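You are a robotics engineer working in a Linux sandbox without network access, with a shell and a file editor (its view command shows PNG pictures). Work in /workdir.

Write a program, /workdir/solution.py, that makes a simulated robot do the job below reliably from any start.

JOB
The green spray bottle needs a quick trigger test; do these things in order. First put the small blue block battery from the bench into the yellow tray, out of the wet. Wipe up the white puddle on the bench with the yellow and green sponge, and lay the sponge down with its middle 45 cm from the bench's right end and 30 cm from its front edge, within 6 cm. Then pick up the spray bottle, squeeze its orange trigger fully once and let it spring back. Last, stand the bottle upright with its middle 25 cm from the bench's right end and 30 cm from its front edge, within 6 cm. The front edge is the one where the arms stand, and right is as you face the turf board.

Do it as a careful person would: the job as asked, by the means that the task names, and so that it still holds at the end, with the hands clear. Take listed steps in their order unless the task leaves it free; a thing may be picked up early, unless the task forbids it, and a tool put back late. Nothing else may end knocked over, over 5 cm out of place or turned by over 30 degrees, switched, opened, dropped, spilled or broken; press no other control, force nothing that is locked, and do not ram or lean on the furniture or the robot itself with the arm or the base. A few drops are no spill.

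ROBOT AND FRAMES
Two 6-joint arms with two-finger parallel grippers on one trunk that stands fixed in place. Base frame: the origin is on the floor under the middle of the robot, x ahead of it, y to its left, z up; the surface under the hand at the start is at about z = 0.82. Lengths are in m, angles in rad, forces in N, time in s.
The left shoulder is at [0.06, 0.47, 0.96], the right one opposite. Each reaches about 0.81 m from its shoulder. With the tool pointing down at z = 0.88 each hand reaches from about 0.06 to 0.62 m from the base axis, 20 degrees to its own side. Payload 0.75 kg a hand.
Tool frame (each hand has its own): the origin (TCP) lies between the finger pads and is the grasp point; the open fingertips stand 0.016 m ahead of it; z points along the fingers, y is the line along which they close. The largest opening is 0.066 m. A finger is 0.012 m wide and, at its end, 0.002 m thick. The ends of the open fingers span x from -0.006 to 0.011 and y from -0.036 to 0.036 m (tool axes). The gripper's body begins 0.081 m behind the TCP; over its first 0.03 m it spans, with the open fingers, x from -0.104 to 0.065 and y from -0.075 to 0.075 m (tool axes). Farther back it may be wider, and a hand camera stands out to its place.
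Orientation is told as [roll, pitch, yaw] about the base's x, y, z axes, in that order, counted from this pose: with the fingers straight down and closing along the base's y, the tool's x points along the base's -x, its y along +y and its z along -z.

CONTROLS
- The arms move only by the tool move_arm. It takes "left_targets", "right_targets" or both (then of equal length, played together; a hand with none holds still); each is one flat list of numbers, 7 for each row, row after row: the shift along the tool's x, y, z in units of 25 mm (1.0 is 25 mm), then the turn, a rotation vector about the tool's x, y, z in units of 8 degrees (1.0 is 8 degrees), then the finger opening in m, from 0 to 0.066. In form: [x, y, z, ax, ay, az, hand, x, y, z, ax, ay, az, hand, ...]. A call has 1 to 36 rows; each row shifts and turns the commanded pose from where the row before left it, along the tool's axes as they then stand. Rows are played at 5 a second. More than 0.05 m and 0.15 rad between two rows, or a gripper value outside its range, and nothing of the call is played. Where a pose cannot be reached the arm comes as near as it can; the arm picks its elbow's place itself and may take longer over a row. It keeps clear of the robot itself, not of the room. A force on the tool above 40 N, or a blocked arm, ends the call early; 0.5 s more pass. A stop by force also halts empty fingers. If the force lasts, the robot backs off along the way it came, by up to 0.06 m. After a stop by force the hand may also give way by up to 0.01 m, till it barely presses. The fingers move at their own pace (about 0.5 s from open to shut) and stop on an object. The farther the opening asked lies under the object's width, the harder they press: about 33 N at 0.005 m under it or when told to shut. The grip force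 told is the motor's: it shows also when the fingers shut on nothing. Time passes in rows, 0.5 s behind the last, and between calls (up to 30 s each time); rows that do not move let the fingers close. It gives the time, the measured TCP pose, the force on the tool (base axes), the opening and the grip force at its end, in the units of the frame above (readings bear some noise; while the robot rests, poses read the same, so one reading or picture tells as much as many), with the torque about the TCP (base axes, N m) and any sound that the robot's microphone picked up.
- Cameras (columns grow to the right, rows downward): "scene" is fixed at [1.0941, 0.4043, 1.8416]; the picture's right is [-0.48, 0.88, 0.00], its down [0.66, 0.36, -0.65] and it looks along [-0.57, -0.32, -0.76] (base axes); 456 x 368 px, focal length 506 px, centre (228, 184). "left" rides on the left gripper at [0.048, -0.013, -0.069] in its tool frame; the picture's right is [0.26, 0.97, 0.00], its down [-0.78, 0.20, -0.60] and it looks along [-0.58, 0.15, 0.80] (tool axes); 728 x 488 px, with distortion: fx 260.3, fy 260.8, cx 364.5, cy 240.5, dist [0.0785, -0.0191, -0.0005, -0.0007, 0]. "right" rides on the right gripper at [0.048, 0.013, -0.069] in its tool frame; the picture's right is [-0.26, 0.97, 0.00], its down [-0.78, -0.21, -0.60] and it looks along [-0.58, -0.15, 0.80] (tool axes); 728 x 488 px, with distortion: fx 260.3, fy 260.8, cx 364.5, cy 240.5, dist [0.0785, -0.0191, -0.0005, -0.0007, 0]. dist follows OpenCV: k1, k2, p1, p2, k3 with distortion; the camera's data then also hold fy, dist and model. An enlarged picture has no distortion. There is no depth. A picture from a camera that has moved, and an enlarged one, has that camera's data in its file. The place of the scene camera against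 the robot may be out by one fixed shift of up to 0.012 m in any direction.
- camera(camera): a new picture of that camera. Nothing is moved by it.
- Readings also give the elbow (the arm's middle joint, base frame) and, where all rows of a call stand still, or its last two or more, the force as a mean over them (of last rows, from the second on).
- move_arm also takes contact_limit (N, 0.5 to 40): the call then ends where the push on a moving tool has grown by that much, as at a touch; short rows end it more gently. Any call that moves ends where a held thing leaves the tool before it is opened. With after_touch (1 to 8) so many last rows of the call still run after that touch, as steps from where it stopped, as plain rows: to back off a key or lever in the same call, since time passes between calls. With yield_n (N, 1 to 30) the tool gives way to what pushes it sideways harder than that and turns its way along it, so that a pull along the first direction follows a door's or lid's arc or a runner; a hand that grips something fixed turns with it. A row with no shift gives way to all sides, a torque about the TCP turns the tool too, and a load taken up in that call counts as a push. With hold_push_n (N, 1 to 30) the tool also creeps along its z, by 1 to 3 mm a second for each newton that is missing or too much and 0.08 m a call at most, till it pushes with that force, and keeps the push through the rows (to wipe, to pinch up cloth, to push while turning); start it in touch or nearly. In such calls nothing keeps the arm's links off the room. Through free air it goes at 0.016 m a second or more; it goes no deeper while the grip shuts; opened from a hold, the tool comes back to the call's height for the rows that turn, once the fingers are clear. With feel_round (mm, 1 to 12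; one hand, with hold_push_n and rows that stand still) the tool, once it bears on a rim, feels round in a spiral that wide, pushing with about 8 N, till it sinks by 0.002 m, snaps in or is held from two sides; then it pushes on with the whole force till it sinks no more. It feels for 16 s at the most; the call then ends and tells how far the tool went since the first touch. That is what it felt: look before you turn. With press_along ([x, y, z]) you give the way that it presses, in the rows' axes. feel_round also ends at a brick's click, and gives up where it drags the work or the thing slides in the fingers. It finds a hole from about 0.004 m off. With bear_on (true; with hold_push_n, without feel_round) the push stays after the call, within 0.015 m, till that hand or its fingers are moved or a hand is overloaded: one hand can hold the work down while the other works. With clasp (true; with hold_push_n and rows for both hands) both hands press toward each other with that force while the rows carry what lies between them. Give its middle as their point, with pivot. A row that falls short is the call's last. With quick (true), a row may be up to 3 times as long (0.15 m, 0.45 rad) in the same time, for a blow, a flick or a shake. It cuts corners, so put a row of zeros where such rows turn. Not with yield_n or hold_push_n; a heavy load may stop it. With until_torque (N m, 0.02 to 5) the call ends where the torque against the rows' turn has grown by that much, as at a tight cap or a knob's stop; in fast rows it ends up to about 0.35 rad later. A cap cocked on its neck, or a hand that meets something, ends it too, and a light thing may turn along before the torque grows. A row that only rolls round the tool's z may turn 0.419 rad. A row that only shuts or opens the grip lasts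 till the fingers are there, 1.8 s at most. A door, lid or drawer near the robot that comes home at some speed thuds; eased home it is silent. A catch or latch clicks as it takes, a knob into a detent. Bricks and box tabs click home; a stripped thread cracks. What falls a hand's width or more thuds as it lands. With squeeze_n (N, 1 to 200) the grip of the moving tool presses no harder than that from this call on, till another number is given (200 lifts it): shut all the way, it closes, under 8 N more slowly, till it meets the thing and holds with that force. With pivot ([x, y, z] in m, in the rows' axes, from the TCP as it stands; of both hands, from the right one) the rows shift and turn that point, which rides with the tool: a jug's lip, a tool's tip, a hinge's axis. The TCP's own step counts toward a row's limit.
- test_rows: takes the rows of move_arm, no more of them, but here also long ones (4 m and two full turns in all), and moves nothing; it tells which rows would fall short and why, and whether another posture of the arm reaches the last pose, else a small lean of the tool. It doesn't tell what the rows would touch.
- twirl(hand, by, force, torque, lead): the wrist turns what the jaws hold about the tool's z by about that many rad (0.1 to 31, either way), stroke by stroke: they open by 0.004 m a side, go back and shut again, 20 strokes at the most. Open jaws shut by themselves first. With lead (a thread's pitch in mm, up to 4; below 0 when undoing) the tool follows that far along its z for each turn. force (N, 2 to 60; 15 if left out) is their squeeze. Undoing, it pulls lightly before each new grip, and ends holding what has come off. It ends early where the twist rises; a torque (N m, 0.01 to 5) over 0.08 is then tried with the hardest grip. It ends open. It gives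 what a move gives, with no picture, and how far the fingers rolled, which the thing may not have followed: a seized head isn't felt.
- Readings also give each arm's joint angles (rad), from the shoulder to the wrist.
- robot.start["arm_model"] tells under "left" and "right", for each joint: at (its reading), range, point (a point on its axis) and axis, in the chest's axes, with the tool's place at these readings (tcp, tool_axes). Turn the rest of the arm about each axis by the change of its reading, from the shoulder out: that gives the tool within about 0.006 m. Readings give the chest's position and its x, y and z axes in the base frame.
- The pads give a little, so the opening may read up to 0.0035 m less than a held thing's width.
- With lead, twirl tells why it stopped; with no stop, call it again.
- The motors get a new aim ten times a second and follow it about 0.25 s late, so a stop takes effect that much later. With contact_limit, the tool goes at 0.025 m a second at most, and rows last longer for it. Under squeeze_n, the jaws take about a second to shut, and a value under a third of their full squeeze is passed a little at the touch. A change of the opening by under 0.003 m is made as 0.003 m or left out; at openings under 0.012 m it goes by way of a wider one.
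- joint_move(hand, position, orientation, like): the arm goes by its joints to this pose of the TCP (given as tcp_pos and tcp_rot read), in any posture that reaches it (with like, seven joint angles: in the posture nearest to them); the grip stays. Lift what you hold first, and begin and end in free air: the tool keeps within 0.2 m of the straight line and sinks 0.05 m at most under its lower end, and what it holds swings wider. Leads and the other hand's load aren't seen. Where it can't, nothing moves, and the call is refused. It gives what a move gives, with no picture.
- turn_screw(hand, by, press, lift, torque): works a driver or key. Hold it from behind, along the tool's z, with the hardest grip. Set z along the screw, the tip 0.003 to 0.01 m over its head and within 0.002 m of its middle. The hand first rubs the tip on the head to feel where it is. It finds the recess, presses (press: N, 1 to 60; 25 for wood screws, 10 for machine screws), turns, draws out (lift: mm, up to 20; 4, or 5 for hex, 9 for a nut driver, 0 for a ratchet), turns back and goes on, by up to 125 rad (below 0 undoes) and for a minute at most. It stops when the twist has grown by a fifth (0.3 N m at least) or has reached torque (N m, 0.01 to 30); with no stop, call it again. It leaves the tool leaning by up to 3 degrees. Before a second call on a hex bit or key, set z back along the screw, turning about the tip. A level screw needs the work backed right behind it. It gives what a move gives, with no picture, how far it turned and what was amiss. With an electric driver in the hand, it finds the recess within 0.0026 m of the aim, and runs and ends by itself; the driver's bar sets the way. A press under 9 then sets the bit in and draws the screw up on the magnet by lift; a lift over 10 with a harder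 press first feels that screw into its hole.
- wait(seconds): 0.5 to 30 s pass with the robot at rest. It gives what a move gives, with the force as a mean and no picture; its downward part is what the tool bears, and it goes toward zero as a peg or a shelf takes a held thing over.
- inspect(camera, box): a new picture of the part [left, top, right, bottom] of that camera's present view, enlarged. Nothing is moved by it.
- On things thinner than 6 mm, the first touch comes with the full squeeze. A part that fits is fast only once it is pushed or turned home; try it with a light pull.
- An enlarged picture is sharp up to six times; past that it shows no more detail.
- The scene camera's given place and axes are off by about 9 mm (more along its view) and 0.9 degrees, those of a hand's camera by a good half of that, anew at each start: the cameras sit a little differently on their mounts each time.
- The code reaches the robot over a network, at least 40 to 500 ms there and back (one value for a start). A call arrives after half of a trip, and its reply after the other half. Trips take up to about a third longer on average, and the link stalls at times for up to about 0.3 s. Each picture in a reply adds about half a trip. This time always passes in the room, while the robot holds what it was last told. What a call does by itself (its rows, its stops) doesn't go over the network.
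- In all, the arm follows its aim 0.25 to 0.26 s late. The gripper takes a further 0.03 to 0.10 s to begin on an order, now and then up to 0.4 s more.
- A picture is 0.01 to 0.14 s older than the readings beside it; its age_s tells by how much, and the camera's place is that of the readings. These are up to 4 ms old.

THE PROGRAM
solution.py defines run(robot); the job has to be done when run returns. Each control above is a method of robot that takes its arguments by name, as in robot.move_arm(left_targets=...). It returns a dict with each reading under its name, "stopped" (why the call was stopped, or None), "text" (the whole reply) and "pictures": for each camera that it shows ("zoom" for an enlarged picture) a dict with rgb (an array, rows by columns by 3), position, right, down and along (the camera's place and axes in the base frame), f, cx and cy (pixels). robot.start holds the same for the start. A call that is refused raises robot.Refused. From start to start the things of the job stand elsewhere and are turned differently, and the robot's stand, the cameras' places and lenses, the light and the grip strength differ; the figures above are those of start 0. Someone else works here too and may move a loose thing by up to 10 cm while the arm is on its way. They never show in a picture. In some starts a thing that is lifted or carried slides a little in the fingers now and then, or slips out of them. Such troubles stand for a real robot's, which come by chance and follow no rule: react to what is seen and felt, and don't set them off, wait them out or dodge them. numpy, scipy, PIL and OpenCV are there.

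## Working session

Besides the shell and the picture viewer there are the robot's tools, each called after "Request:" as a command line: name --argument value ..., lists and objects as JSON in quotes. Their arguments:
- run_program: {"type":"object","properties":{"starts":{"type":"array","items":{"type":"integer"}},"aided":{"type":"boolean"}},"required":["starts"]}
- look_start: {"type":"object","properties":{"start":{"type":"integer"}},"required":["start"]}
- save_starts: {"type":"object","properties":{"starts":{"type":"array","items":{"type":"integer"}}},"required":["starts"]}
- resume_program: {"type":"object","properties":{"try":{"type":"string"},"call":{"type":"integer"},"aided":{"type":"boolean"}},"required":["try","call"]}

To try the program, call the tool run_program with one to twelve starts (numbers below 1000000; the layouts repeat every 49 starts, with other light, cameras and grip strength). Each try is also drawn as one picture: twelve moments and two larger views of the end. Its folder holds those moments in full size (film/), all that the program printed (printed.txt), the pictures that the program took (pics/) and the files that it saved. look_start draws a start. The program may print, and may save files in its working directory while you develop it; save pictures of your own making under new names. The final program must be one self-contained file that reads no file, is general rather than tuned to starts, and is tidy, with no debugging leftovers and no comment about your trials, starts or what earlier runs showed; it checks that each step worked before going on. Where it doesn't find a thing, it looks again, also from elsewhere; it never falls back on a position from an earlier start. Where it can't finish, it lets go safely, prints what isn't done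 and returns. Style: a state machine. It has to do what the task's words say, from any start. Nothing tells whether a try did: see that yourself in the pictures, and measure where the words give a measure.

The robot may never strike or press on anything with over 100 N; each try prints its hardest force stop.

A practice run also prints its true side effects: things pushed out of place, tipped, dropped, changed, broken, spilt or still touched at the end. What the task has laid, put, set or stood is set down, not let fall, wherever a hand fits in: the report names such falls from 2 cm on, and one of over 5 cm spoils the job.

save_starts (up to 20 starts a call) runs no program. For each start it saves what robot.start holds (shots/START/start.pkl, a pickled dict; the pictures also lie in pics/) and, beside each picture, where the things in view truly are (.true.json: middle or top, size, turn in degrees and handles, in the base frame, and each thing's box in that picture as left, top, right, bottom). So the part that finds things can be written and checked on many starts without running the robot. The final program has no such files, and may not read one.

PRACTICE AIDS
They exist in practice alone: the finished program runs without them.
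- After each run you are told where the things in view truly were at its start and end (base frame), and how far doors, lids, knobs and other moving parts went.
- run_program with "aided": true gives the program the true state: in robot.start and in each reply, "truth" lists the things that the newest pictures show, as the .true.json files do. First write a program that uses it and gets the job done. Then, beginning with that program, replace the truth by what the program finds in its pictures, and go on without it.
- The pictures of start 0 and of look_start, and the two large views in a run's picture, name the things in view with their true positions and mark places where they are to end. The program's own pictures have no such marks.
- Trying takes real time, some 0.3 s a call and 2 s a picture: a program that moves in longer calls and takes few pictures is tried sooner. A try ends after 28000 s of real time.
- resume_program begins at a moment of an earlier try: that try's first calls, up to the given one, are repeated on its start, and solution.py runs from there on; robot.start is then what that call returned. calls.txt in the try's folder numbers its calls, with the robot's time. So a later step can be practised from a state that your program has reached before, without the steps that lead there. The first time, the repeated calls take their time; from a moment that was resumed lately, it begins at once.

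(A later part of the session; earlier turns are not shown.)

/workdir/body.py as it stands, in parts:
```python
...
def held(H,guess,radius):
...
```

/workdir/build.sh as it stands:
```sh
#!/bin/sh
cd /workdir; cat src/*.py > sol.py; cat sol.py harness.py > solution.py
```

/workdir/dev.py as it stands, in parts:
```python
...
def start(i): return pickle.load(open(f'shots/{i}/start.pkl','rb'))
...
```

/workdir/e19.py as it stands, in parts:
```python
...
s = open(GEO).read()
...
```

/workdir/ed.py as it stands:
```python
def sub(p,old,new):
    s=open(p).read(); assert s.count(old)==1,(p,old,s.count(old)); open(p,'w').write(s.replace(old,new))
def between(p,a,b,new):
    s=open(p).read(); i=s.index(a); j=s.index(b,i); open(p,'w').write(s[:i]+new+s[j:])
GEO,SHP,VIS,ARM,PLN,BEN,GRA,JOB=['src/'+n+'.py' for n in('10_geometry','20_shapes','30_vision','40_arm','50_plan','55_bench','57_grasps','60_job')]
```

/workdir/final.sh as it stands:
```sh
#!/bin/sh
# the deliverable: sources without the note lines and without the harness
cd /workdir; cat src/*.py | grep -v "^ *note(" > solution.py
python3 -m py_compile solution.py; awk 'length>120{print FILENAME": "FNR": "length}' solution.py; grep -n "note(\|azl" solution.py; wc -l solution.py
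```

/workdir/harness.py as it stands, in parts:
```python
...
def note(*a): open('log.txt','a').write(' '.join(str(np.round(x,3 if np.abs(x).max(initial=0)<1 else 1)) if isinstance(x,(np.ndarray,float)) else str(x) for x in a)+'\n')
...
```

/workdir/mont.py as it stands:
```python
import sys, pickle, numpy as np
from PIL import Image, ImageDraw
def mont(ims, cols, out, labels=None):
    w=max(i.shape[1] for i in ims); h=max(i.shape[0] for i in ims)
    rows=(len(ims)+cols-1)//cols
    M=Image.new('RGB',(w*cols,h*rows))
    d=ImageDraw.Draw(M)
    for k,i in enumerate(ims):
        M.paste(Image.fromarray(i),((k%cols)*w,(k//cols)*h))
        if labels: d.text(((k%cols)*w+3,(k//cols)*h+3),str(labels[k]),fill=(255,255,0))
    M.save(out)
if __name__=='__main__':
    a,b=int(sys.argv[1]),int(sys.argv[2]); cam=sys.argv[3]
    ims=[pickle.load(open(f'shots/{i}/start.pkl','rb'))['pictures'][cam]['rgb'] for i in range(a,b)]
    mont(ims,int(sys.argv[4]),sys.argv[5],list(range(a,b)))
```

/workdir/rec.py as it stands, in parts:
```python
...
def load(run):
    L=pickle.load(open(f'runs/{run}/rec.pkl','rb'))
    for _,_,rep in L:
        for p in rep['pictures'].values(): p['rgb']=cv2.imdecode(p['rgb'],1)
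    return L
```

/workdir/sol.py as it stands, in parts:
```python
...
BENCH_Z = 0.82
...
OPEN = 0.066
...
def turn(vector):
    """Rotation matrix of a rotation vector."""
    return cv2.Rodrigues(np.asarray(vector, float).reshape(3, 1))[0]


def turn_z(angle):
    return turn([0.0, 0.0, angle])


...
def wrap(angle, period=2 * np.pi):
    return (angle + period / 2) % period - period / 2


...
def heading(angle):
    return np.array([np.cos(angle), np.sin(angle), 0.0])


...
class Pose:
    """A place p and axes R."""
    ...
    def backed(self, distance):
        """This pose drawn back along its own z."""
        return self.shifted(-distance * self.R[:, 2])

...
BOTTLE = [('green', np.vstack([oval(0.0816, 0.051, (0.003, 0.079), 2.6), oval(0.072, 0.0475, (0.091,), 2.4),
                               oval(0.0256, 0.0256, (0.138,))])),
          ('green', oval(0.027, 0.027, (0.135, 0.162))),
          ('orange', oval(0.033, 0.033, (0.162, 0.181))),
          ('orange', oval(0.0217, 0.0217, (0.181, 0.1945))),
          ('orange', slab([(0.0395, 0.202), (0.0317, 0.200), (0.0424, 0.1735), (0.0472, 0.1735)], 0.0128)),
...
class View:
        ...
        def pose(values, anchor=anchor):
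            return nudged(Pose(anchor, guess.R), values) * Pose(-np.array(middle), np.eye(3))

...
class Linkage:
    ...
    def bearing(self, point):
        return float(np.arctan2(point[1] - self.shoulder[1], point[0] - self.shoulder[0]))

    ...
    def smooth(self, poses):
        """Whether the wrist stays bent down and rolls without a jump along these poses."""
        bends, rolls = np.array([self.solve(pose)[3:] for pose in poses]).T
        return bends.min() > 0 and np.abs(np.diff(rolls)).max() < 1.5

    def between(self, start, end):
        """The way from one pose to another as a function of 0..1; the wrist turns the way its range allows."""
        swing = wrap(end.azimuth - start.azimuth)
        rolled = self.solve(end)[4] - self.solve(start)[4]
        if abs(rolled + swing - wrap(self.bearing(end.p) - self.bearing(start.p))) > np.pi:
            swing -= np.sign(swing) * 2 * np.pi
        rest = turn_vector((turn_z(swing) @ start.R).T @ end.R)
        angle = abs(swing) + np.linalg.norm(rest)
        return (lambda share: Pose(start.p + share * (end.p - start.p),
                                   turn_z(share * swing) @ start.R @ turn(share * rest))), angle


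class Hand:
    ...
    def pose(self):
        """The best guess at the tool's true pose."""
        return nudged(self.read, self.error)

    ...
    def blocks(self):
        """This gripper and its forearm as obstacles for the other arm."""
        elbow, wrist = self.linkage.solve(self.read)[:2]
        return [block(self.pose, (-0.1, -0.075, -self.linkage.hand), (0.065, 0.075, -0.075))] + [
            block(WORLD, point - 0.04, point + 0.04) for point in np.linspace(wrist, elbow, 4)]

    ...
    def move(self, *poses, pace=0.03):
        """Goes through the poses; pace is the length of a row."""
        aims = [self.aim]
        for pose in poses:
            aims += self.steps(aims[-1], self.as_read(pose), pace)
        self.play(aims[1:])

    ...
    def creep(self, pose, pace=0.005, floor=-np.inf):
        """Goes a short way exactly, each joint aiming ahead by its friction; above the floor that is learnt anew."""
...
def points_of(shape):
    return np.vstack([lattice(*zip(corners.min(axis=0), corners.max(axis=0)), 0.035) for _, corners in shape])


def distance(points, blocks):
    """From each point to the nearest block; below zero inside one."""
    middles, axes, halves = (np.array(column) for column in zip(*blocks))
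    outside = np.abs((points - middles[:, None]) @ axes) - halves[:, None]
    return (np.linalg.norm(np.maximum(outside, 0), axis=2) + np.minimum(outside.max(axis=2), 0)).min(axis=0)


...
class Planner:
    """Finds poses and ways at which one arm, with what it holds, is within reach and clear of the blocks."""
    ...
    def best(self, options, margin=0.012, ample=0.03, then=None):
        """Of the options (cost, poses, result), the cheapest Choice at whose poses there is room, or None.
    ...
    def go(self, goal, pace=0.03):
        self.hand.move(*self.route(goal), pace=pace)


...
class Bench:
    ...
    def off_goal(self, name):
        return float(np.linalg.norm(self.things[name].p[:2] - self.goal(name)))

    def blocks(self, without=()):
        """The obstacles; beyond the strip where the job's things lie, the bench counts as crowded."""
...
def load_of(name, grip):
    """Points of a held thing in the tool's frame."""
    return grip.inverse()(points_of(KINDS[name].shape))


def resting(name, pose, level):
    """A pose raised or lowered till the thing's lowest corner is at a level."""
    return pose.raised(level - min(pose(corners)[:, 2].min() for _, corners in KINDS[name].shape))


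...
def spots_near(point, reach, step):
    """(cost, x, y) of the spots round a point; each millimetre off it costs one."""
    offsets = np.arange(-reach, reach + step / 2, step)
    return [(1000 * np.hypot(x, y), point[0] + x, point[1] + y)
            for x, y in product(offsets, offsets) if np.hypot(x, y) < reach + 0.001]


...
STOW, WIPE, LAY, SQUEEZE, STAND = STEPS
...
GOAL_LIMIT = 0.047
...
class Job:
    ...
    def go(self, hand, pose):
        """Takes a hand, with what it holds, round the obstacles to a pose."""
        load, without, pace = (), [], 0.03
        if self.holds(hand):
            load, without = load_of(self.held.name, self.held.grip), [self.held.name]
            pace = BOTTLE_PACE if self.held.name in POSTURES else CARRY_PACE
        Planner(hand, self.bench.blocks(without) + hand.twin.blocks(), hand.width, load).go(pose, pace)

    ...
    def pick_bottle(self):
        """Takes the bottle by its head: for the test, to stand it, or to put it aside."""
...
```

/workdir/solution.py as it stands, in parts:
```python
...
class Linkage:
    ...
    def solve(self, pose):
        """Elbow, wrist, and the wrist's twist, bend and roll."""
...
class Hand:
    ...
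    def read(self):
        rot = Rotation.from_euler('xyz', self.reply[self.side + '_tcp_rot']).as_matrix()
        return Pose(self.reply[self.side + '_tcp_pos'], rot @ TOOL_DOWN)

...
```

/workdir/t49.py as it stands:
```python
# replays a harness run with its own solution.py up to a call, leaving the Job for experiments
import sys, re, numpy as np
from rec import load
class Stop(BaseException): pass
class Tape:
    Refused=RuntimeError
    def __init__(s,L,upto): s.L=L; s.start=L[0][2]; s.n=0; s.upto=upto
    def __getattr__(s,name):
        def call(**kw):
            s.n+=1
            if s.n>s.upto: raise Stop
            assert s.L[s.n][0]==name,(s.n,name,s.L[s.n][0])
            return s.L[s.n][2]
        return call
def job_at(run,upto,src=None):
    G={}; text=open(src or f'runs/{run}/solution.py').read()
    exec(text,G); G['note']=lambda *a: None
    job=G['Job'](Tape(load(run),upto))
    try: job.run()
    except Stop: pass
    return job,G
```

```bash
cd /workdir && cat > dev_edge.py <<'EOF'

# ======== practice for the bottle on its edge: the hand tilts it past its balance and lets go
class Job(Job):
    toppled = False
    def review(self):
        if self.toppled:
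            return self.finish if STAND in self.done or self.bench.off_goal('bottle') < GOAL_LIMIT else self.choose
        return self.topple
    def topple(self):
        b, hand = self.bench, self.right
        rng = np.random.default_rng(int(1e4 * abs(self.robot.start['left_tcp_pos'][0]) + 1e4 * abs(self.robot.start['right_tcp_pos'][1])))
        self.done |= {STOW, WIPE, LAY, SQUEEZE}; b.dry = True
        self.pick_bottle()
        grip = self.held.grip; sign = rng.choice([1, -1]); want = rng.uniform(-np.pi, np.pi); options = []
        for (c, x, y), yaw in product(spots_near((b.front + .17, b.right + .2), .06, .03), np.radians(np.arange(-180, 180, 20))):
            foot = np.array([x, y, 0]) - .09 * sign * heading(yaw)
            if foot[0] < b.front + .06 or foot[1] < b.right + .06: continue
            path = [resting('bottle', Pose(foot, turn_z(yaw) @ turn([0, sign * a, 0])), BENCH_Z + h) for a, h in ((0, .025), (.25, .01), (.5, .003), (.75, .002))]
            poses = [p * grip for p in path]
            flat = resting('bottle', Pose(foot, turn_z(yaw) @ turn([0, sign * 1.57, 0])), BENCH_Z)
            if hand.linkage.smooth(poses) and distance(flat(points_of(BOTTLE)), b.blocks(['bottle'])).min() > .02:
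                options.append((.1 * c + 30 * abs(wrap(yaw - want)), poses + [poses[-1].backed(.07)], poses))
        poses = Planner(hand, b.blocks(['bottle']), OPEN, load_of('bottle', grip)).best(options).result
        self.go(hand, poses[0])
        for p in poses[1:]: hand.creep(p, .01)
        note('TOPPLE', sign, poses[-1].p)
        hand.grip(OPEN); self.held = None
        hand.move(hand.pose.backed(.07))
        self.toppled = True
        return self.survey
EOF
cat sol.py dev_edge.py harness.py > solution.py
```

```text
(no output)
```

Request:
run_program --starts '[1,2,5,6,7,8]'

```text
start 1: the program ran to its end; ended at 188 s after 121 calls; force stops 0; side effects: sponge was laid on the spill, not wiped over it; picture: runs/058_start1/film.png
truly, at the start (base frame, m): block battery middle [0.57, 0.2, 0.828], turned 7.0 degrees; samples tray middle [0.521, 0.311, 0.84], turned 174.0 degrees; sponge middle [0.284, 0.145, 0.836]; bench top top [0.615, 0.37, 0.82], turned -90.0 degrees; small spray bottle trigger middle [0.432, -0.28, 1.0], turned to -0.0 degrees (shut 0.0, open 20.0); small spray bottle middle [0.455, -0.259, 0.932], turned 43.0 degrees; measuring jug middle [0.36, 0.685, 0.892], turned -90.0 degrees; insulating tape middle [0.545, 0.685, 0.829], turned -90.0 degrees; cross screwdriver middle [0.545, 0.87, 0.835], turned -86.0 degrees; pipe offcut middle [0.38, 0.45, 0.828], turned -90.0 degrees; filter head middle [0.7, -0.13, 0.917], turned -90.0 degrees; station module middle [0.656, 0.73, 0.837], turned -93.0 degrees; sprinkler cap with the brown nozzle middle [0.705, -0.035, 0.946], turned -90.0 degrees; station module middle [0.668, 0.794, 0.837], turned -76.0 degrees; station module middle [0.653, 0.86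, 0.837], turned -96.0 degrees; filter bowl middle [0.7, -0.13, 0.861], turned -90.0 degrees
truly, at the end (base frame, m): block battery middle [0.57, 0.2, 0.828], turned 7.0 degrees; samples tray middle [0.521, 0.311, 0.84], turned 174.0 degrees; sponge middle [0.284, 0.145, 0.836]; bench top top [0.615, 0.37, 0.82], turned -90.0 degrees; small spray bottle trigger middle [0.504, -0.169, 1.0], turned to -0.0 degrees (shut 0.0, open 20.0); small spray bottle middle [0.53, -0.153, 0.932], turned 31.0 degrees; pipe offcut middle [0.38, 0.45, 0.828], turned -90.0 degrees; barbed tee middle [0.496, 0.337, 0.831], turned 174.0 degrees; barbed end stop middle [0.479, 0.286, 0.831], turned 164.0 degrees; barbed joiner middle [0.548, 0.276, 0.831], turned -178.0 degrees; barbed elbow middle [0.561, 0.33, 0.831], turned 174.0 degrees
truly, parts that move: small spray bottle trigger turns from 0 (shut) to 20 (open) degrees: -0 at the start, -0 to -0 on the way, -0 at the end; sprinkler riser with the brown nozzle slides from 0 (shut) to 80 (open) mm: -0 at the start, -0 to -0 on the way, -0 at the end; sprinkler riser with the green nozzle slides from 0 (shut) to 45 (open) mm: -0 at the start, -0 to -0 on the way, -0 at the end

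start 2: the program ran to its end; ended at 248 s after 145 calls; force stops 0; side effects: sponge was laid on the spill, not wiped over it; picture: runs/058_start2/film.png
truly, at the start (base frame, m): block battery middle [0.59, 0.165, 0.828], turned -96.0 degrees; samples tray middle [0.557, 0.315, 0.84], turned -78.0 degrees; sponge middle [0.397, 0.197, 0.836]; bench top top [0.615, 0.37, 0.82], turned -90.0 degrees; small spray bottle middle [0.279, -0.199, 0.932], turned 10.0 degrees; barbed tee middle [0.541, 0.283, 0.831], turned -78.0 degrees; barbed elbow middle [0.527, 0.347, 0.831], turned -78.0 degrees; barbed end stop middle [0.594, 0.283, 0.831], turned -88.0 degrees; pipe offcut middle [0.405, 0.45, 0.828], turned -90.0 degrees; barbed joiner middle [0.582, 0.351, 0.831], turned -70.0 degrees; catch cup middle [0.72, 0.14, 0.868], turned -90.0 degrees; filter head middle [0.725, -0.13, 0.917], turned -90.0 degrees; catch cup middle [0.73, 0.24, 0.868], turned -90.0 degrees; sprinkler cap with the brown nozzle middle [0.73, -0.035, 0.946], turned -90.0 degrees; sprinkler riser with the brown nozzle middle [0.73, -0.035, 0.9], slid to -0.0 (shut 0.0, open 0.08); sprinkler cap with the green nozzle middle [0.735, 0.035, 0.911], turned -90.0 degrees
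truly, at the end (base frame, m): block battery middle [0.59, 0.165, 0.828], turned -96.0 degrees; samples tray middle [0.557, 0.315, 0.84], turned -78.0 degrees; sponge middle [0.397, 0.197, 0.836]; bench top top [0.615, 0.37, 0.82], turned -90.0 degrees; small spray bottle trigger middle [0.571, -0.147, 1.0], turned to -0.0 degrees (shut 0.0, open 20.0); small spray bottle middle [0.543, -0.162, 0.932], turned -152.0 degrees; pipe offcut middle [0.405, 0.45, 0.828], turned -90.0 degrees; barbed elbow middle [0.527, 0.347, 0.831], turned -78.0 degrees; measuring jug middle [0.36, 0.685, 0.892], turned -90.0 degrees; barbed tee middle [0.541, 0.283, 0.831], turned -78.0 degrees; barbed joiner middle [0.582, 0.351, 0.831], turned -70.0 degrees; barbed end stop middle [0.594, 0.283, 0.831], turned -88.0 degrees
truly, parts that move: sprinkler riser with the brown nozzle slides from 0 (shut) to 80 (open) mm: -0 at the start, -0 to -0 on the way, -0 at the end; sprinkler riser with the green nozzle slides from 0 (shut) to 45 (open) mm: -0 at the start, -0 to -0 on the way, -0 at the end; small spray bottle trigger turns from 0 (shut) to 20 (open) degrees: -0 at the start, -0 to -0 on the way, -0 at the end; drip line bleed lever turns from 0 (shut) to 90 (open) degrees: 0 at the start, 0 to 0 on the way, 0 at the end
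pick_fallen: the bottle on its nozzle is not in sight

start 5: the program ran to its end; ended at 261 s after 144 calls; force stops 0; side effects: sponge was laid on the spill, not wiped over it; picture: runs/058_start5/film.png
truly, at the start (base frame, m): block battery middle [0.56, -0.015, 0.828], turned -95.0 degrees; samples tray middle [0.515, 0.26, 0.84], turned 57.0 degrees; sponge middle [0.321, 0.198, 0.836]; bench top top [0.565, 0.37, 0.82], turned -90.0 degrees; small spray bottle trigger middle [0.317, -0.141, 1.0], turned to -0.0 degrees (shut 0.0, open 20.0); small spray bottle middle [0.347, -0.149, 0.932], turned -15.0 degrees; barbed joiner middle [0.472, 0.252, 0.831], turned 65.0 degrees; barbed elbow middle [0.514, 0.216, 0.831], turned 57.0 degrees; filter head middle [0.669, -0.13, 0.917], turned -90.0 degrees; sprinkler cap with the brown nozzle middle [0.674, -0.035, 0.946], turned -90.0 degrees; sprinkler riser with the brown nozzle middle [0.674, -0.035, 0.9], slid to -0.0 (shut 0.0, open 0.08); filter bowl middle [0.669, -0.13, 0.861], turned -90.0 degrees; tall pop-up sprinkler middle [0.674, -0.035, 0.88], turned -90.0 degrees; barbed end stop middle [0.512, 0.309, 0.831], turned 47.0 degrees; barbed tee middle [0.55, 0.271, 0.831], turned 57.0 degrees; sprinkler cap with the green nozzle middle [0.679, 0.035, 0.911], turned -90.0 degrees
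truly, at the end (base frame, m): block battery middle [0.56, -0.015, 0.828], turned -95.0 degrees; samples tray middle [0.515, 0.26, 0.84], turned 57.0 degrees; sponge middle [0.321, 0.198, 0.836]; bench top top [0.565, 0.37, 0.82], turned -90.0 degrees; small spray bottle trigger middle [0.511, -0.14, 1.0], turned to -0.0 degrees (shut 0.0, open 20.0); small spray bottle middle [0.484, -0.155, 0.932], turned -150.0 degrees; pipe offcut middle [0.349, 0.45, 0.828], turned -90.0 degrees; barbed joiner middle [0.472, 0.252, 0.831], turned 65.0 degrees; barbed end stop middle [0.512, 0.309, 0.831], turned 47.0 degrees; barbed elbow middle [0.514, 0.216, 0.831], turned 57.0 degrees; barbed tee middle [0.55, 0.271, 0.831], turned 57.0 degrees
truly, parts that move: small spray bottle trigger turns from 0 (shut) to 20 (open) degrees: -0 at the start, -0 to -0 on the way, -0 at the end; sprinkler riser with the brown nozzle slides from 0 (shut) to 80 (open) mm: -0 at the start, -0 to -0 on the way, -0 at the end; sprinkler riser with the green nozzle slides from 0 (shut) to 45 (open) mm: -0 at the start, -0 to -0 on the way, -0 at the end; blue tap lever turns from 0 (shut) to 90 (open) degrees: 0 at the start, 0 to 0 on the way, 0 at the end
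topple: the bottle has slid down in the fingers
raise_bottle: row 1 steps farther than a row can; nothing moved

start 6: the program ran to its end; ended at 265 s after 137 calls; force stops 0; side effects: sponge was laid on the spill, not wiped over it; picture: runs/058_start6/film.png
truly, at the start (base frame, m): block battery middle [0.585, -0.003, 0.828], turned -122.0 degrees; samples tray middle [0.579, 0.31, 0.84], turned -151.0 degrees; sponge middle [0.364, 0.223, 0.836]; bench top top [0.615, 0.37, 0.82], turned -90.0 degrees; small spray bottle trigger middle [0.342, -0.124, 1.0], turned to -0.0 degrees (shut 0.0, open 20.0); small spray bottle middle [0.373, -0.123, 0.932], turned 2.0 degrees; barbed end stop middle [0.559, 0.265, 0.831], turned -161.0 degrees; barbed tee middle [0.543, 0.316, 0.831], turned -151.0 degrees; pipe offcut middle [0.405, 0.45, 0.828], turned -90.0 degrees; barbed joiner middle [0.621, 0.297, 0.831], turned -143.0 degrees; filter head middle [0.725, -0.13, 0.917], turned -90.0 degrees; barbed elbow middle [0.601, 0.348, 0.831], turned -151.0 degrees; sprinkler cap with the brown nozzle middle [0.73, -0.035, 0.946], turned -90.0 degrees; sprinkler riser with the brown nozzle middle [0.73, -0.035, 0.9], slid to -0.0 (shut 0.0, open 0.08); catch cup middle [0.72, 0.14, 0.868], turned -90.0 degrees; filter bowl middle [0.725, -0.13, 0.861], turned -90.0 degrees
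truly, at the end (base frame, m): block battery middle [0.585, -0.003, 0.828], turned -122.0 degrees; samples tray middle [0.579, 0.31, 0.84], turned -151.0 degrees; sponge middle [0.364, 0.223, 0.836]; bench top top [0.615, 0.37, 0.82], turned -90.0 degrees; small spray bottle trigger middle [0.565, -0.138, 1.0], turned to -0.0 degrees (shut 0.0, open 20.0); small spray bottle middle [0.538, -0.154, 0.932], turned -150.0 degrees; pipe offcut middle [0.405, 0.45, 0.828], turned -90.0 degrees; barbed tee middle [0.543, 0.316, 0.831], turned -151.0 degrees; barbed end stop middle [0.559, 0.265, 0.831], turned -161.0 degrees; barbed elbow middle [0.601, 0.348, 0.831], turned -151.0 degrees
truly, parts that move: small spray bottle trigger turns from 0 (shut) to 20 (open) degrees: -0 at the start, -0 to -0 on the way, -0 at the end; sprinkler riser with the brown nozzle slides from 0 (shut) to 80 (open) mm: -0 at the start, -0 to -0 on the way, -0 at the end; sprinkler riser with the green nozzle slides from 0 (shut) to 45 (open) mm: -0 at the start, -0 to -0 on the way, -0 at the end; drip line bleed lever turns from 0 (shut) to 90 (open) degrees: 0 at the start, 0 to 0 on the way, 0 at the end
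pick_bottle: the bottle has slid down in the fingers

start 7: the program ran to its end; ended at 189 s after 122 calls; force stops 0; side effects: sponge was laid on the spill, not wiped over it; picture: runs/058_start7/film.png
truly, at the start (base frame, m): block battery middle [0.602, -0.022, 0.828], turned 36.0 degrees; samples tray middle [0.589, 0.371, 0.84], turned 49.0 degrees; sponge middle [0.371, 0.198, 0.836]; bench top top [0.665, 0.37, 0.82], turned -90.0 degrees; small spray bottle trigger middle [0.37, -0.22, 1.0], turned to -0.0 degrees (shut 0.0, open 20.0); small spray bottle middle [0.382, -0.192, 0.932], turned 67.0 degrees; barbed elbow middle [0.581, 0.327, 0.831], turned 48.0 degrees; barbed joiner middle [0.545, 0.37, 0.831], turned 57.0 degrees; pipe offcut middle [0.43, 0.45, 0.828], turned -90.0 degrees; barbed tee middle [0.625, 0.377, 0.831], turned 49.0 degrees; barbed end stop middle [0.593, 0.42, 0.831], turned 39.0 degrees
truly, at the end (base frame, m): block battery middle [0.602, -0.022, 0.828], turned 36.0 degrees; samples tray middle [0.589, 0.371, 0.84], turned 49.0 degrees; sponge middle [0.371, 0.198, 0.836]; bench top top [0.665, 0.37, 0.82], turned -90.0 degrees; small spray bottle trigger middle [0.622, -0.129, 1.0], turned to -0.0 degrees (shut 0.0, open 20.0); small spray bottle middle [0.596, -0.145, 0.932], turned -150.0 degrees; pipe offcut middle [0.43, 0.45, 0.828], turned -90.0 degrees; barbed joiner middle [0.545, 0.37, 0.831], turned 57.0 degrees; measuring jug middle [0.41, 0.685, 0.892], turned -90.0 degrees; barbed elbow middle [0.581, 0.327, 0.831], turned 48.0 degrees; barbed end stop middle [0.593, 0.42, 0.831], turned 39.0 degrees
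truly, parts that move: small spray bottle trigger turns from 0 (shut) to 20 (open) degrees: -0 at the start, -0 to -0 on the way, -0 at the end; sprinkler riser with the brown nozzle slides from 0 (shut) to 80 (open) mm: -0 at the start, -0 to -0 on the way, -0 at the end; sprinkler riser with the green nozzle slides from 0 (shut) to 45 (open) mm: -0 at the start, -0 to -0 on the way, -0 at the end

start 8: the program ran to its end; ended at 208 s after 135 calls; force stops 0; side effects: sponge was laid on the spill, not wiped over it; picture: runs/058_start8/film.png
truly, at the start (base frame, m): block battery middle [0.454, 0.185, 0.828], turned -30.0 degrees; samples tray middle [0.437, 0.318, 0.84], turned -175.0 degrees; sponge middle [0.339, 0.115, 0.836]; bench top top [0.565, 0.37, 0.82], turned -90.0 degrees; small spray bottle trigger middle [0.286, -0.261, 1.0], turned to -0.0 degrees (shut 0.0, open 20.0); small spray bottle middle [0.258, -0.25, 0.932], turned 159.0 degrees; barbed end stop middle [0.401, 0.285, 0.831], turned 175.0 degrees; barbed joiner middle [0.47, 0.289, 0.831], turned -167.0 degrees; barbed tee middle [0.407, 0.338, 0.831], turned -175.0 degrees; barbed elbow middle [0.473, 0.344, 0.831], turned -175.0 degrees; pipe offcut middle [0.362, 0.45, 0.828], turned -90.0 degrees; catch cup middle [0.677, 0.14, 0.868], turned -90.0 degrees; sprinkler cap with the green nozzle middle [0.692, 0.035, 0.911], turned -90.0 degrees; sprinkler cap with the brown nozzle middle [0.687, -0.035, 0.946], turned -90.0 degrees; sprinkler riser with the green nozzle middle [0.692, 0.035, 0.882], slid to -0.0 (shut 0.0, open 0.045); filter head middle [0.682, -0.13, 0.917], turned -90.0 degrees
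truly, at the end (base frame, m): block battery middle [0.454, 0.185, 0.828], turned -30.0 degrees; samples tray middle [0.437, 0.318, 0.84], turned -175.0 degrees; sponge middle [0.339, 0.115, 0.836]; bench top top [0.565, 0.37, 0.82], turned -90.0 degrees; small spray bottle trigger middle [0.522, -0.134, 1.0], turned to -0.0 degrees (shut 0.0, open 20.0); small spray bottle middle [0.496, -0.149, 0.932], turned -151.0 degrees; pipe offcut middle [0.362, 0.45, 0.828], turned -90.0 degrees; barbed tee middle [0.407, 0.338, 0.831], turned -175.0 degrees; barbed end stop middle [0.401, 0.285, 0.831], turned 175.0 degrees; barbed elbow middle [0.473, 0.344, 0.831], turned -175.0 degrees; barbed joiner middle [0.47, 0.289, 0.831], turned -167.0 degrees; measuring jug middle [0.31, 0.685, 0.892], turned -90.0 degrees
truly, parts that move: small spray bottle trigger turns from 0 (shut) to 20 (open) degrees: -0 at the start, -0 to -0 on the way, -0 at the end; sprinkler riser with the green nozzle slides from 0 (shut) to 45 (open) mm: -0 at the start, -0 to -0 on the way, -0 at the end; sprinkler riser with the brown nozzle slides from 0 (shut) to 80 (open) mm: -0 at the start, -0 to -0 on the way, -0 at the end; blue tap lever turns from 0 (shut) to 90 (open) degrees: 0 at the start, 0 to 0 on the way, 0 at the end
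pick_fallen: the bottle on its nozzle is not in sight
raise_bottle: the bottle is not in sight
```

```bash
cd /workdir && for s in 1 2 5 6 7 8; do echo "== $s"; sed -n '/TOPPLE/,$p' runs/058_start$s/log.txt | grep -v "^  #\|options" | sed "s/'battery': \[[^]]*\], //; s/'tray': \[[^]]*\], //; s/'sponge': \[[^]]*\], //; s/ err .*//; s/\] 0\.[0-9]* -0.*/]/" | cut -c1-150 | head -22; done
```

```text
== 1
TOPPLE 1 [ 0.329 -0.198  0.998]
survey {'bottle on its left side': [0.349, -0.145, 178.024]} [32.0, 15.7, 0.0, 5.3, 10.4, 0.0, 0.0]
neck plan right plan_raising 19.4 az180 ln10
locate bottle on its left side [ 0.346 -0.148] moved [-2.9 -2.3] 0.384 score 11.8
locate bottle on its left side [ 0.347 -0.147] moved [0.771 0.876] 0.29 score 10.3
in hand bottle on its left side 0.695 [-0.1 -0.4 -1.4] [  0.3 -11.7   0.5]
in hand bottle on its left side 0.697 [ 0.788 -0.278  0.617] [-0.9 -2.4 -0.4]
in hand bottle on its left side 0.685 [ 0.947 -0.273 -0.417] [-1.4 -4.5 -0.4]
in hand bottle on its left side 0.678 [ 0.896 -0.004 -0.799] [-1.1 -3.9  0.3]
in hand bottle on its left side 0.553 [ 0.7  0.3 -1.6] [-1.1 -2.4  0.7]
in hand bottle on its left side 0.548 [ 1.7  0.8 -2.6] [ 0.3 -2.8  0.4]
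in hand bottle 0.537 [ 1.   0.4 -4.9] [ 0.3 -2.8  0.5]
locate bottle [ 0.355 -0.149] moved [-5. 18.] -0.582 score 10.4
survey {'bottle': [0.362, -0.152, -137.607]} [20.5, 20.9, 19.0, 0.0, 0.0, 0.6, 0.0]
bottle plan 37.7 az180 ln30
locate bottle [ 0.36 -0.15] moved [-2.1  1.7] -0.041 score 8.2
locate bottle [ 0.359 -0.15 ] moved [-0.355  0.166] -0.119 score 7.1
in hand bottle 0.736 [-0.2  1.   0. ] [-0.5  0.2  1.2]
in hand bottle 0.735 [-0.003  0.036 -0.009] [0.008 0.012 0.041]
in hand bottle 0.734 [ 3.6 -0.9  6.3] [-0.3 -0.2 -1.2]
locate bottle [ 0.537 -0.145] moved [-4.6  3. ] 0.473 score 6.1
survey {'bottle': [0.54, -0.147, -149.902]} [32.2, 9.9, 21.5, 0.0, 0.0, 1.1, 1.3]
== 2
TOPPLE 1 [ 0.372 -0.165  0.996]
survey {'bottle on its nozzle': [0.412, -0.199, 135.65]} [23.8, 27.1, 0.0, 2.7, 5.4, 25.8, 9.5]
neck plan right plan_raising 20.7 az-0 ln0
SETBACK pick_fallen the bottle on its nozzle is not in sight
survey {'bottle on its nozzle': [0.412, -0.199, 135.498]} [23.8, 26.2, 1.4, 4.2, 5.2, 26.1, 9.0]
neck plan right plan_raising 22.7 az180 ln0
locate bottle on its nozzle [ 0.416 -0.192] moved [4.2 6.8] 0.683 score 12.2
locate bottle on its nozzle [ 0.412 -0.195] moved [-4.3 -3.6] -0.118 score 12.7
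in hand bottle on its nozzle 0.881 [ 2.1  1.1 -1.6] [-1.9 -1.3 -0.2]
in hand bottle on its nozzle 0.869 [-0.048  0.094 -0.009] [ 0.146 -0.169 -0.013]
in hand bottle on its nozzle 0.814 [ 0.033 -0.063  0.038] [-0.078 -0.05  -0.002]
in hand bottle on its nozzle 0.796 [-0.043 -0.282  0.865] [ 0.4 -1.6 -0.9]
in hand bottle on its nozzle 0.676 [ 0.068  0.263 -0.299] [-0.185  0.428  0.583]
in hand bottle on its nozzle 0.55 [0.361 0.351 0.739] [ 0.1 -1.8  0.4]
in hand bottle 0.545 [ 0.094 -0.006 -0.702] [ 0.1 -1.7  0.2]
locate bottle [ 0.382 -0.226] moved [ 3.6 -0. ] -0.33 score 8.2
survey {'bottle': [0.394, -0.225, 133.698]} [16.1, 13.3, 20.0, 0.0, 0.0, 1.3, 0.0]
bottle plan 13.5 az-0 ln30
locate bottle [ 0.389 -0.228] moved [-5.8 -2.5] -0.594 score 9.3
locate bottle [ 0.389 -0.228] moved [ 0.326 -0.167] 0.588 score 10.5
in hand bottle 0.735 [0.241 0.422 0.175] [0.289 0.142 0.162]
in hand bottle 0.731 [-0.006 -0.019  0.027] [-0.02   0.056 -0.027]
== 5
TOPPLE -1 [ 0.369 -0.154  1.   ]
survey {'bottle on its left side': [0.31, -0.182, 94.873]} [28.6, 17.5, 0.0, 3.2, 11.6, 0.8, 0.8]
neck plan right plan_raising 10.4 az-0 ln20
locate bottle on its left side [ 0.304 -0.186] moved [-6.1 -4. ] -1.4 score 4.5
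locate bottle on its left side [ 0.303 -0.182] moved [-0.6  4.2] -0.182 score 6.9
in hand bottle on its left side 0.853 [-0.554 -0.213 -0.882] [-1.   3.7 -0.3]
in hand bottle on its left side 0.873 [-0.123 -0.03   0.121] [-0.154  0.164 -0.104]
in hand bottle on its left side 0.767 [ 0.588  0.08  -0.383] [ 0.225 -0.243  0.02 ]
in hand bottle on its left side 0.718 [ 0.297  0.026 -0.232] [-0.051 -0.455 -0.008]
in hand bottle on its left side 0.672 [-0.784  0.037  0.313] [-0.  -2.1  0.5]
in hand bottle on its left side 0.593 [-0.765 -0.201  0.439] [ 0.2 -1.7  0.7]
in hand bottle 0.628 [-2.  -0.1  2.2] [ 0.  -1.2  0.5]
SETBACK raise_bottle row 1 steps farther than a row can; nothing moved
survey {'sponge': [0.323, 0.195, 58.293]} [21.5, 22.8, 0.0, 1.0, 0.0, 1.3, 0.0]
survey {'bottle': [0.283, -0.199, 127.529]} [29.2, 22.8, 8.0, 1.0, 0.0, 1.3, 0.0]
bottle plan 7.4 az-0 ln30
locate bottle [ 0.283 -0.197] moved [0.2 1.2] -0.129 score 11.8
locate bottle [ 0.283 -0.197] moved [0.499 0.112] 0.07 score 12.8
in hand bottle 0.838 [-0.5 -0.8  1.5] [-0.2  1.1 -0.2]
in hand bottle 0.833 [ 0.004  0.    -0.017] [-0.001  0.014  0.004]
in hand bottle 0.83 [-0.175 -0.013  0.313] [0.307 0.391 0.448]
locate bottle [ 0.479 -0.16 ] moved [-10.8  -7.9] 0.174 score 9.6
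== 6
TOPPLE -1 [ 0.4 -0.2  1. ]
survey {'bottle on its back': [0.385, -0.206, -40.996]} [24.6, 18.6, 0.0, 0.0, 0.0, 12.9, 28.3]
neck plan right plan_raising 5.6 az-0 ln0
locate bottle on its back [ 0.389 -0.208] moved [ 3.4 -2.2] -1.3 score 5.8
locate bottle on its back [ 0.386 -0.209] moved [-2.7 -0.6] 0.982 score 9.8
in hand bottle on its back 0.431 [-4.3  0.8  0.8] [-0.867 -0.622  0.091]
in hand bottle on its back 0.401 [-4.3  0.8  0.7] [ 0.262 -0.688 -0.322]
in hand bottle on its back 0.402 [-1.1  0.7 -0.8] [-0.963 -0.088  0.319]
in hand bottle on its back 0.444 [-2.   1.5 -0.5] [0.56  0.349 0.998]
in hand bottle on its back 0.393 [ 0.5  2.5 -1.8] [0.7 1.7 3.4]
in hand bottle on its back 0.336 [ 2.   2.  -1.7] [ 0.2 -1.6  0.9]
in hand bottle 0.278 [1.6 1.8 0.2] [-0.3 -1.9  0.3]
locate bottle [ 0.355 -0.179] moved [1.9 4.7] 0.49 score 3.2
survey {'bottle': [0.352, -0.169, 138.808]} [13.2, 26.6, 15.2, 1.2, 1.3, 1.0, 1.2]
bottle plan 10.8 az-0 ln30
locate bottle [ 0.351 -0.17 ] moved [-0.68  -0.164] -0.303 score 11.4
locate bottle [ 0.351 -0.17 ] moved [-0.117  0.053] -0.044 score 12.3
in hand bottle 0.913 [11.5 -0.1 18.3] [-0.034 -0.276 -0.444]
SETBACK pick_bottle the bottle has slid down in the fingers
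survey {'bottle': [0.352, -0.172, 138.742]} [15.1, 27.1, 17.9, 1.1, 1.1, 0.0, 0.0]
bottle plan 30.8 az-0 ln30
locate bottle [ 0.35  -0.172] moved [-1.8 -0.7] -0.49 score 11.2
== 7
TOPPLE -1 [ 0.4 -0.2  1. ]
survey {'bottle on its right side': [0.468, -0.155, 120.24]} [25.7, 21.2, 1.1, 29.7, 8.8, 3.3, 2.9]
neck plan right plan_raising 16.4 az-0 ln10
locate bottle on its right side [ 0.466 -0.153] moved [-1.6  1.9] 0.911 score 5.4
locate bottle on its right side [ 0.464 -0.151] moved [-2.5  1.6] -0.381 score 8.4
in hand bottle on its right side 0.918 [-3.3 -1.2  1.8] [-0.2  8.9 -0.9]
in hand bottle on its right side 0.747 [-2.5 -0.8  2.4] [ 0.2  1.2 -0.4]
in hand bottle on its right side 0.72 [ 0.8  0.4 -1.3] [-0.273 -0.747  0.153]
in hand bottle on its right side 0.737 [ 1.7  0.6 -1.3] [-0.05  -0.384 -0.114]
in hand bottle on its right side 0.578 [ 7.9  2.1 -6.1] [ 0.5 -1.9  1.2]
in hand bottle on its right side 0.333 [-2.9  0.3  2.1] [-9.7  0.7 -0.9]
in hand bottle 0.325 [-0.593  0.696  0.264] [-1.5 -0.3 -0. ]
locate bottle [ 0.471 -0.162] moved [-4.   4.9] 0.564 score 5.8
survey {'bottle': [0.473, -0.166, 34.867]} [26.6, 9.0, 22.3, 0.0, 0.0, 2.4, 2.0]
bottle plan 4.3 az-0 ln40
locate bottle [ 0.47  -0.167] moved [-2.9 -1.1] -0.64 score 8.8
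locate bottle [ 0.47  -0.165] moved [0.2 1.5] 0.092 score 8.9
in hand bottle 0.859 [-1.1  0.1  1.9] [0.4 1.6 0.6]
in hand bottle 0.855 [ 0.01   0.011 -0.035] [-0.015  0.007 -0.001]
in hand bottle 0.801 [ 0.041  0.404 -0.439] [ 0.011 -0.125  0.531]
locate bottle [ 0.586 -0.149] moved [-3.5 -1.2] -1.1 score 7.2
survey {'bottle': [0.589, -0.149, 29.54]} [26.9, 18.2, 22.5, 2.3, 2.0, 2.7, 1.1]
== 8
TOPPLE 1 [ 0.4 -0.2  1. ]
survey {'bottle on its nozzle': [0.346, -0.214, 38.726]} [20.9, 23.7, 0.0, 2.8, 2.9, 17.3, 3.4]
neck plan right plan_raising 11.8 az-0 ln0
SETBACK pick_fallen the bottle on its nozzle is not in sight
survey {'bottle on its nozzle': [0.346, -0.214, 38.488]} [21.1, 20.9, 0.0, 2.5, 2.4, 17.5, 3.3]
neck plan right plan_raising 24.8 az-0 ln14
locate bottle on its nozzle [ 0.348 -0.206] moved [1.7 8.1] -0.205 score 4.2
locate bottle on its nozzle [ 0.35  -0.214] moved [ 2.2 -7.4] 0.827 score 5.9
in hand bottle on its nozzle 0.659 [ 3.7  0.5 -4.4] [-0.3  4.7  0.3]
in hand bottle on its nozzle 0.725 [ 4.6  0.6 -5.4] [0.4 2.5 0.5]
in hand bottle on its nozzle 0.593 [ 4.5  0.1 -2.9] [-4.1 -0.3 -0.4]
in hand bottle on its nozzle 0.489 [1.8 0.3 0.4] [ 0.2  2.  -0.3]
in hand bottle on its nozzle 0.308 [0.9 1.9 6.5] [-9.   2.7  1.7]
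in hand bottle on its nozzle 0.179 [-1.3 -0.5  7.5] [-0.6 -3.2 -3.8]
in hand bottle 0.25 [5.2 0.6 0.7] [1.2 0.6 0.4]
SETBACK raise_bottle the bottle is not in sight
survey {'bottle': [0.335, -0.249, 3.253]} [15.8, 13.5, 10.6, 0.0, 0.6, 2.1, 0.0]
bottle plan 1.6 az-0 ln30
locate bottle [ 0.337 -0.251] moved [ 2.3 -1.5] -1.4 score 9.7
locate bottle [ 0.337 -0.25 ] moved [0.1 1.2] 0.185 score 11.4
in hand bottle 0.83 [-0.314  0.151  0.491] [-0.1  1.2  0.4]
in hand bottle 0.827 [-0.003  0.016 -0.034] [-0.002  0.011  0.014]
```

```bash
cd /workdir && grep -n -B12 -A6 "SETBACK raise_bottle" runs/058_start5/log.txt | cut -c1-260; grep -l "steps farther" runs/*/printed.txt; cat > /tmp/x.py <<'EOF'
import sys; sys.path.insert(0,'/workdir')
from t49 import *
import traceback
run='058_start5'; L=load(run)
G={}; exec(open(f'runs/{run}/solution.py').read(),G); G['note']=lambda *a: None
class T(Tape):
    def __getattr__(s,name):
        def call(**kw):
            for h in ('left','right'):
                r=np.reshape(kw.get(h+'_targets',[]),(-1,7))
                if len(r) and (np.linalg.norm(r[:,:3],axis=1).max()*.025>.05 or np.linalg.norm(r[:,3:6],axis=1).max()*np.radians(8)>.15):
                    print(s.n,np.round(r,2)[:3],len(r)); traceback.print_stack(limit=6); raise Stop
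            s.n+=1
            return s.L[s.n][2]
        return call
job=G['Job'](T(L,10**6))
try: job.run()
except Stop: pass
h=job.right; print(h.linkage.solve(h.aim)[2:],h.aim.R, h.aim.azimuth)
EOF
python3 /tmp/x.py; sed -n '/def azimuth/,/^$/p' src/10_geometry.py
```

```text
109-  #83 155.9 r 6  [0.3016, -0.177, 0.9748] F [13.7, 8.8, -8.4] w 0.026 31.4 
110-  #84 camera {'camera': 'right'}
111-in hand bottle on its left side 0.672 [-0.784  0.037  0.313] [-0.  -2.1  0.5]
112-  #85 158.5 r 6  [0.3024, -0.2078, 0.984] F [0.7, 2.2, 1.2] w 0.026 31.0 
113-  #86 camera {'camera': 'right'}
114-in hand bottle on its left side 0.593 [-0.765 -0.201  0.439] [ 0.2 -1.7  0.7]
115-  #87 160.3 r 2  [0.3021, -0.2081, 0.9837] F [7.5, 1.7, -12.1] w 0.026 31.6 
116-  #88 camera {'camera': 'right'}
117-in hand bottle 0.628 [-2.  -0.1  2.2] [ 0.  -1.2  0.5]
118-  #89 162.3 r 3  [0.3012, -0.208, 0.9791] F [-2.1, 0.3, 2.5] w 0.026 30.8 
119-  #90 163.9 r 4  [0.3038, -0.2074, 0.9783] F [-2.5, 0.1, 9.8] w 0.026 30.8 
120-  #91 166.1 r 36  [0.3081, -0.2077, 0.9722] F [10.6, 6.4, -8.9] w 0.025 27.4 ['right hand out of reach, approached as far as the arm can: row 7 (row 7: joint 4, 6 at its end (1 is at the shoulder); short by 0.001 m and 0.122 rad)']
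121:SETBACK raise_bottle row 1 steps farther than a row can; nothing moved
122-  #92 168.0 r 3  [0.3077, -0.2084, 0.9707] F [9.3, 4.9, -1.7] w 0.065 0.1 
123-  #93 170.4 r 8  [0.2648, -0.258, 0.9995] F [9.9, 10.7, -7.4] w 0.065 0.0 
124-  #94 171.6 r 13  [0.2595, -0.2679, 1.0045] F [5.7, 0.2, -8.7] w 0.065 0.1 ["right hand out of reach, approached as far as the arm can: row 2 (row 2: the arm can't take that pose from this posture; short by 0.009 m and 0.07 rad)"]
125-  #95 camera {'camera': 'right'}
126-  #96 173.9 r 10  [0.2624, -0.2675, 1.0082] F [2.2, -2.2, -5.6] w 0.065 0.2 ["right hand out of reach, approached as far as the arm can: row 1 (row 1: the arm can't take that pose from this posture; short by 0.011 m and 0.052 rad)"]
127-  #97 camera {'camera': 'right'}
runs/058_start5/printed.txt
topple: the bottle has slid down in the fingers
91 [[ -0.02   0.08  -0.16 -16.01   0.65  -4.16   0.  ]
 [ -0.    -0.    -0.     0.89  -0.04   0.23   0.  ]
 [ -0.    -0.    -0.     0.89  -0.04   0.23   0.  ]] 18
(np.float64(-0.10378232094780182), np.float64(-0.6989693464910214), np.float64(0.10231378585286728)) [[-0.19503146 -0.74081109  0.64277653]
 [-0.15965928  0.67059986  0.72443409]
 [-0.96771465  0.0386622  -0.24906543]] 0.8351026128624416
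    def azimuth(self):
        """The turn about the vertical, told from where the y axis points."""
        return float(np.arctan2(-self.R[0, 1], self.R[1, 1]))
  File "<string>", line 2135, in raise_bottle
  File "<string>", line 1750, in set_down
  File "<string>", line 944, in touch_down
  File "<string>", line 924, in creep
  File "<string>", line 862, in play
  File "/tmp/x.py", line 12, in call
    print(s.n,np.round(r,2)[:3],len(r)); traceback.print_stack(limit=6); raise Stop
```

```bash
cd /workdir && python3 - <<'EOF'
from ed import *
sub(ARM,'''        rolled = self.solve(end)[4] - self.solve(start)[4]
        if abs(rolled + swing - wrap(self.bearing(end.p) - self.bearing(start.p))) > np.pi:
''','''        bends, rolls = np.array([self.solve(pose)[3:] for pose in (start, end)]).T
        rolled = rolls[1] - rolls[0] + swing - wrap(self.bearing(end.p) - self.bearing(start.p))
        if abs(rolled) > np.pi and bends[0] * bends[1] > 0:
''')
EOF
./build.sh; cat pm.py; for s in 2 8; do grep -B2 "SETBACK pick_fallen" runs/058_start$s/log.txt | cut -c1-150; done; ls runs/058_start2/pics | tr '\n' ' '
```

```text
import sys,glob,cv2
from mont import *
run=sys.argv[1]; a,b=map(int,sys.argv[2].split('-')); k=float(sys.argv[3]) if len(sys.argv)>3 else .5; cols=int(sys.argv[4]) if len(sys.argv)>4 else 4
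F=[f for f in sorted(glob.glob(f'runs/{run}/pics/*.png')) if a<=int(f.split('/')[-1][:3])<=b]
P=[cv2.imread(f)[...,::-1] for f in F]
mont([cv2.resize(im,None,fx=k*488/im.shape[0],fy=k*488/im.shape[0],interpolation=cv2.INTER_AREA) for im in P],cols,'v/z.png',[f.split('/')[-1][:-4] for f in F])
  #55 103.4 r 18  [0.3398, -0.1345, 0.9735] F [-8.9, -11.5, -2.3] w 0.046 0.0 
  #56 camera {'camera': 'right'}
SETBACK pick_fallen the bottle on its nozzle is not in sight
  #42 70.6 r 11  [0.4219, -0.1583, 0.9687] F [-15.3, -13.4, -5.3] w 0.046 0.1 
  #43 camera {'camera': 'right'}
SETBACK pick_fallen the bottle on its nozzle is not in sight
000_left.json 000_left.png 000_right.json 000_right.png 000_scene.json 000_scene.png 006_right.json 006_right.png 009_right.json 009_right.png 011_right.json 011_right.png 015_left.json 015_left.png 018_left.json 018_left.png 019_scene.json 019_scene.png 023_right.json 023_right.png 025_right.json 025_right.png 028_right.json 028_right.png 032_left.json 032_left.png 034_left.json 034_left.png 038_right.json 038_right.png 040_right.json 040_right.png 045_right.json 045_right.png 056_right.json 056_right.png 058_right.json 058_right.png 061_right.json 061_right.png 065_left.json 065_left.png 067_left.json 067_left.png 071_right.json 071_right.png 078_right.json 078_right.png 080_right.json 080_right.png 083_right.json 083_right.png 086_left.json 086_left.png 089_left.json 089_left.png 092_right.json 092_right.png 095_right.json 095_right.png 099_right.json 099_right.png 102_right.json 102_right.png 104_right.json 104_right.png 106_right.json 106_right.png 108_right.json 108_right.png 111_right.json 111_right.png 113_right.json 113_right.png 123_right.json 123_right.png 126_right.json 126_right.png 128_right.json 128_right.png 130_right.json 130_right.png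 134_left.json 134_left.png 136_left.json 136_left.png 140_right.json 140_right.png 142_right.json 142_right.png 147_right.json 147_right.png 148_right.json 148_right.png 152_right.json 152_right.png 161_right.json 161_right.png 163_right.json 163_right.png 166_right.json 166_right.png 168_right.json 168_right.png 171_left.json 171_left.png 174_left.json 174_left.png 
```

```bash
cd /workdir && python3 - <<'EOF'
import cv2
from mont import *
F=['runs/058_start2/pics/056_right.png','runs/058_start8/pics/043_right.png','runs/058_start2/pics/078_right.png']
mont([cv2.resize(cv2.imread(f)[...,::-1],None,fx=.55,fy=.55,interpolation=cv2.INTER_AREA) for f in F],3,'v/z.png',['2/56','8/43','2/78'])
EOF
```

```text
(no output)
```

View /workdir/v/z.png

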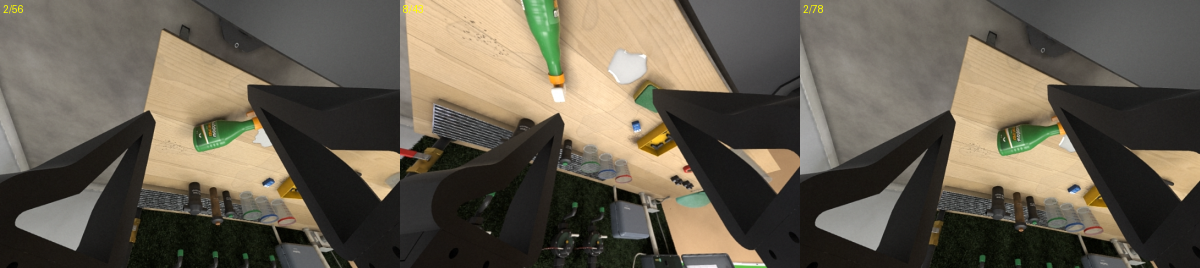

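```bash
cd /workdir && ./final.sh && python3 lint.py && cp solution.py old/solution_059.py && rm -rf old/src_059 && cp -r src old/src_059 && md5sum solution.py && cat > ends.py <<'EOF'
import sys,glob,cv2
from mont import mont
R=sorted(glob.glob(f'runs/{sys.argv[1]}_start*'),key=lambda r:int(r.split('start')[1]))
I=[cv2.imread(sorted(glob.glob(r+'/film/*.png'))[-1])[...,::-1] for r in R]
print(sorted(glob.glob(R[0]+'/film/*.png'))[-3:],I[0].shape)
mont([cv2.resize(i,(400,323),interpolation=cv2.INTER_AREA) for i in I],4,'v/z.png',[r.split('start')[1] for r in R])
EOF
```

```text
2151 solution.py
undefined set()
972bd09eafb4c70349e6e0cbbd67d73b  solution.py
```

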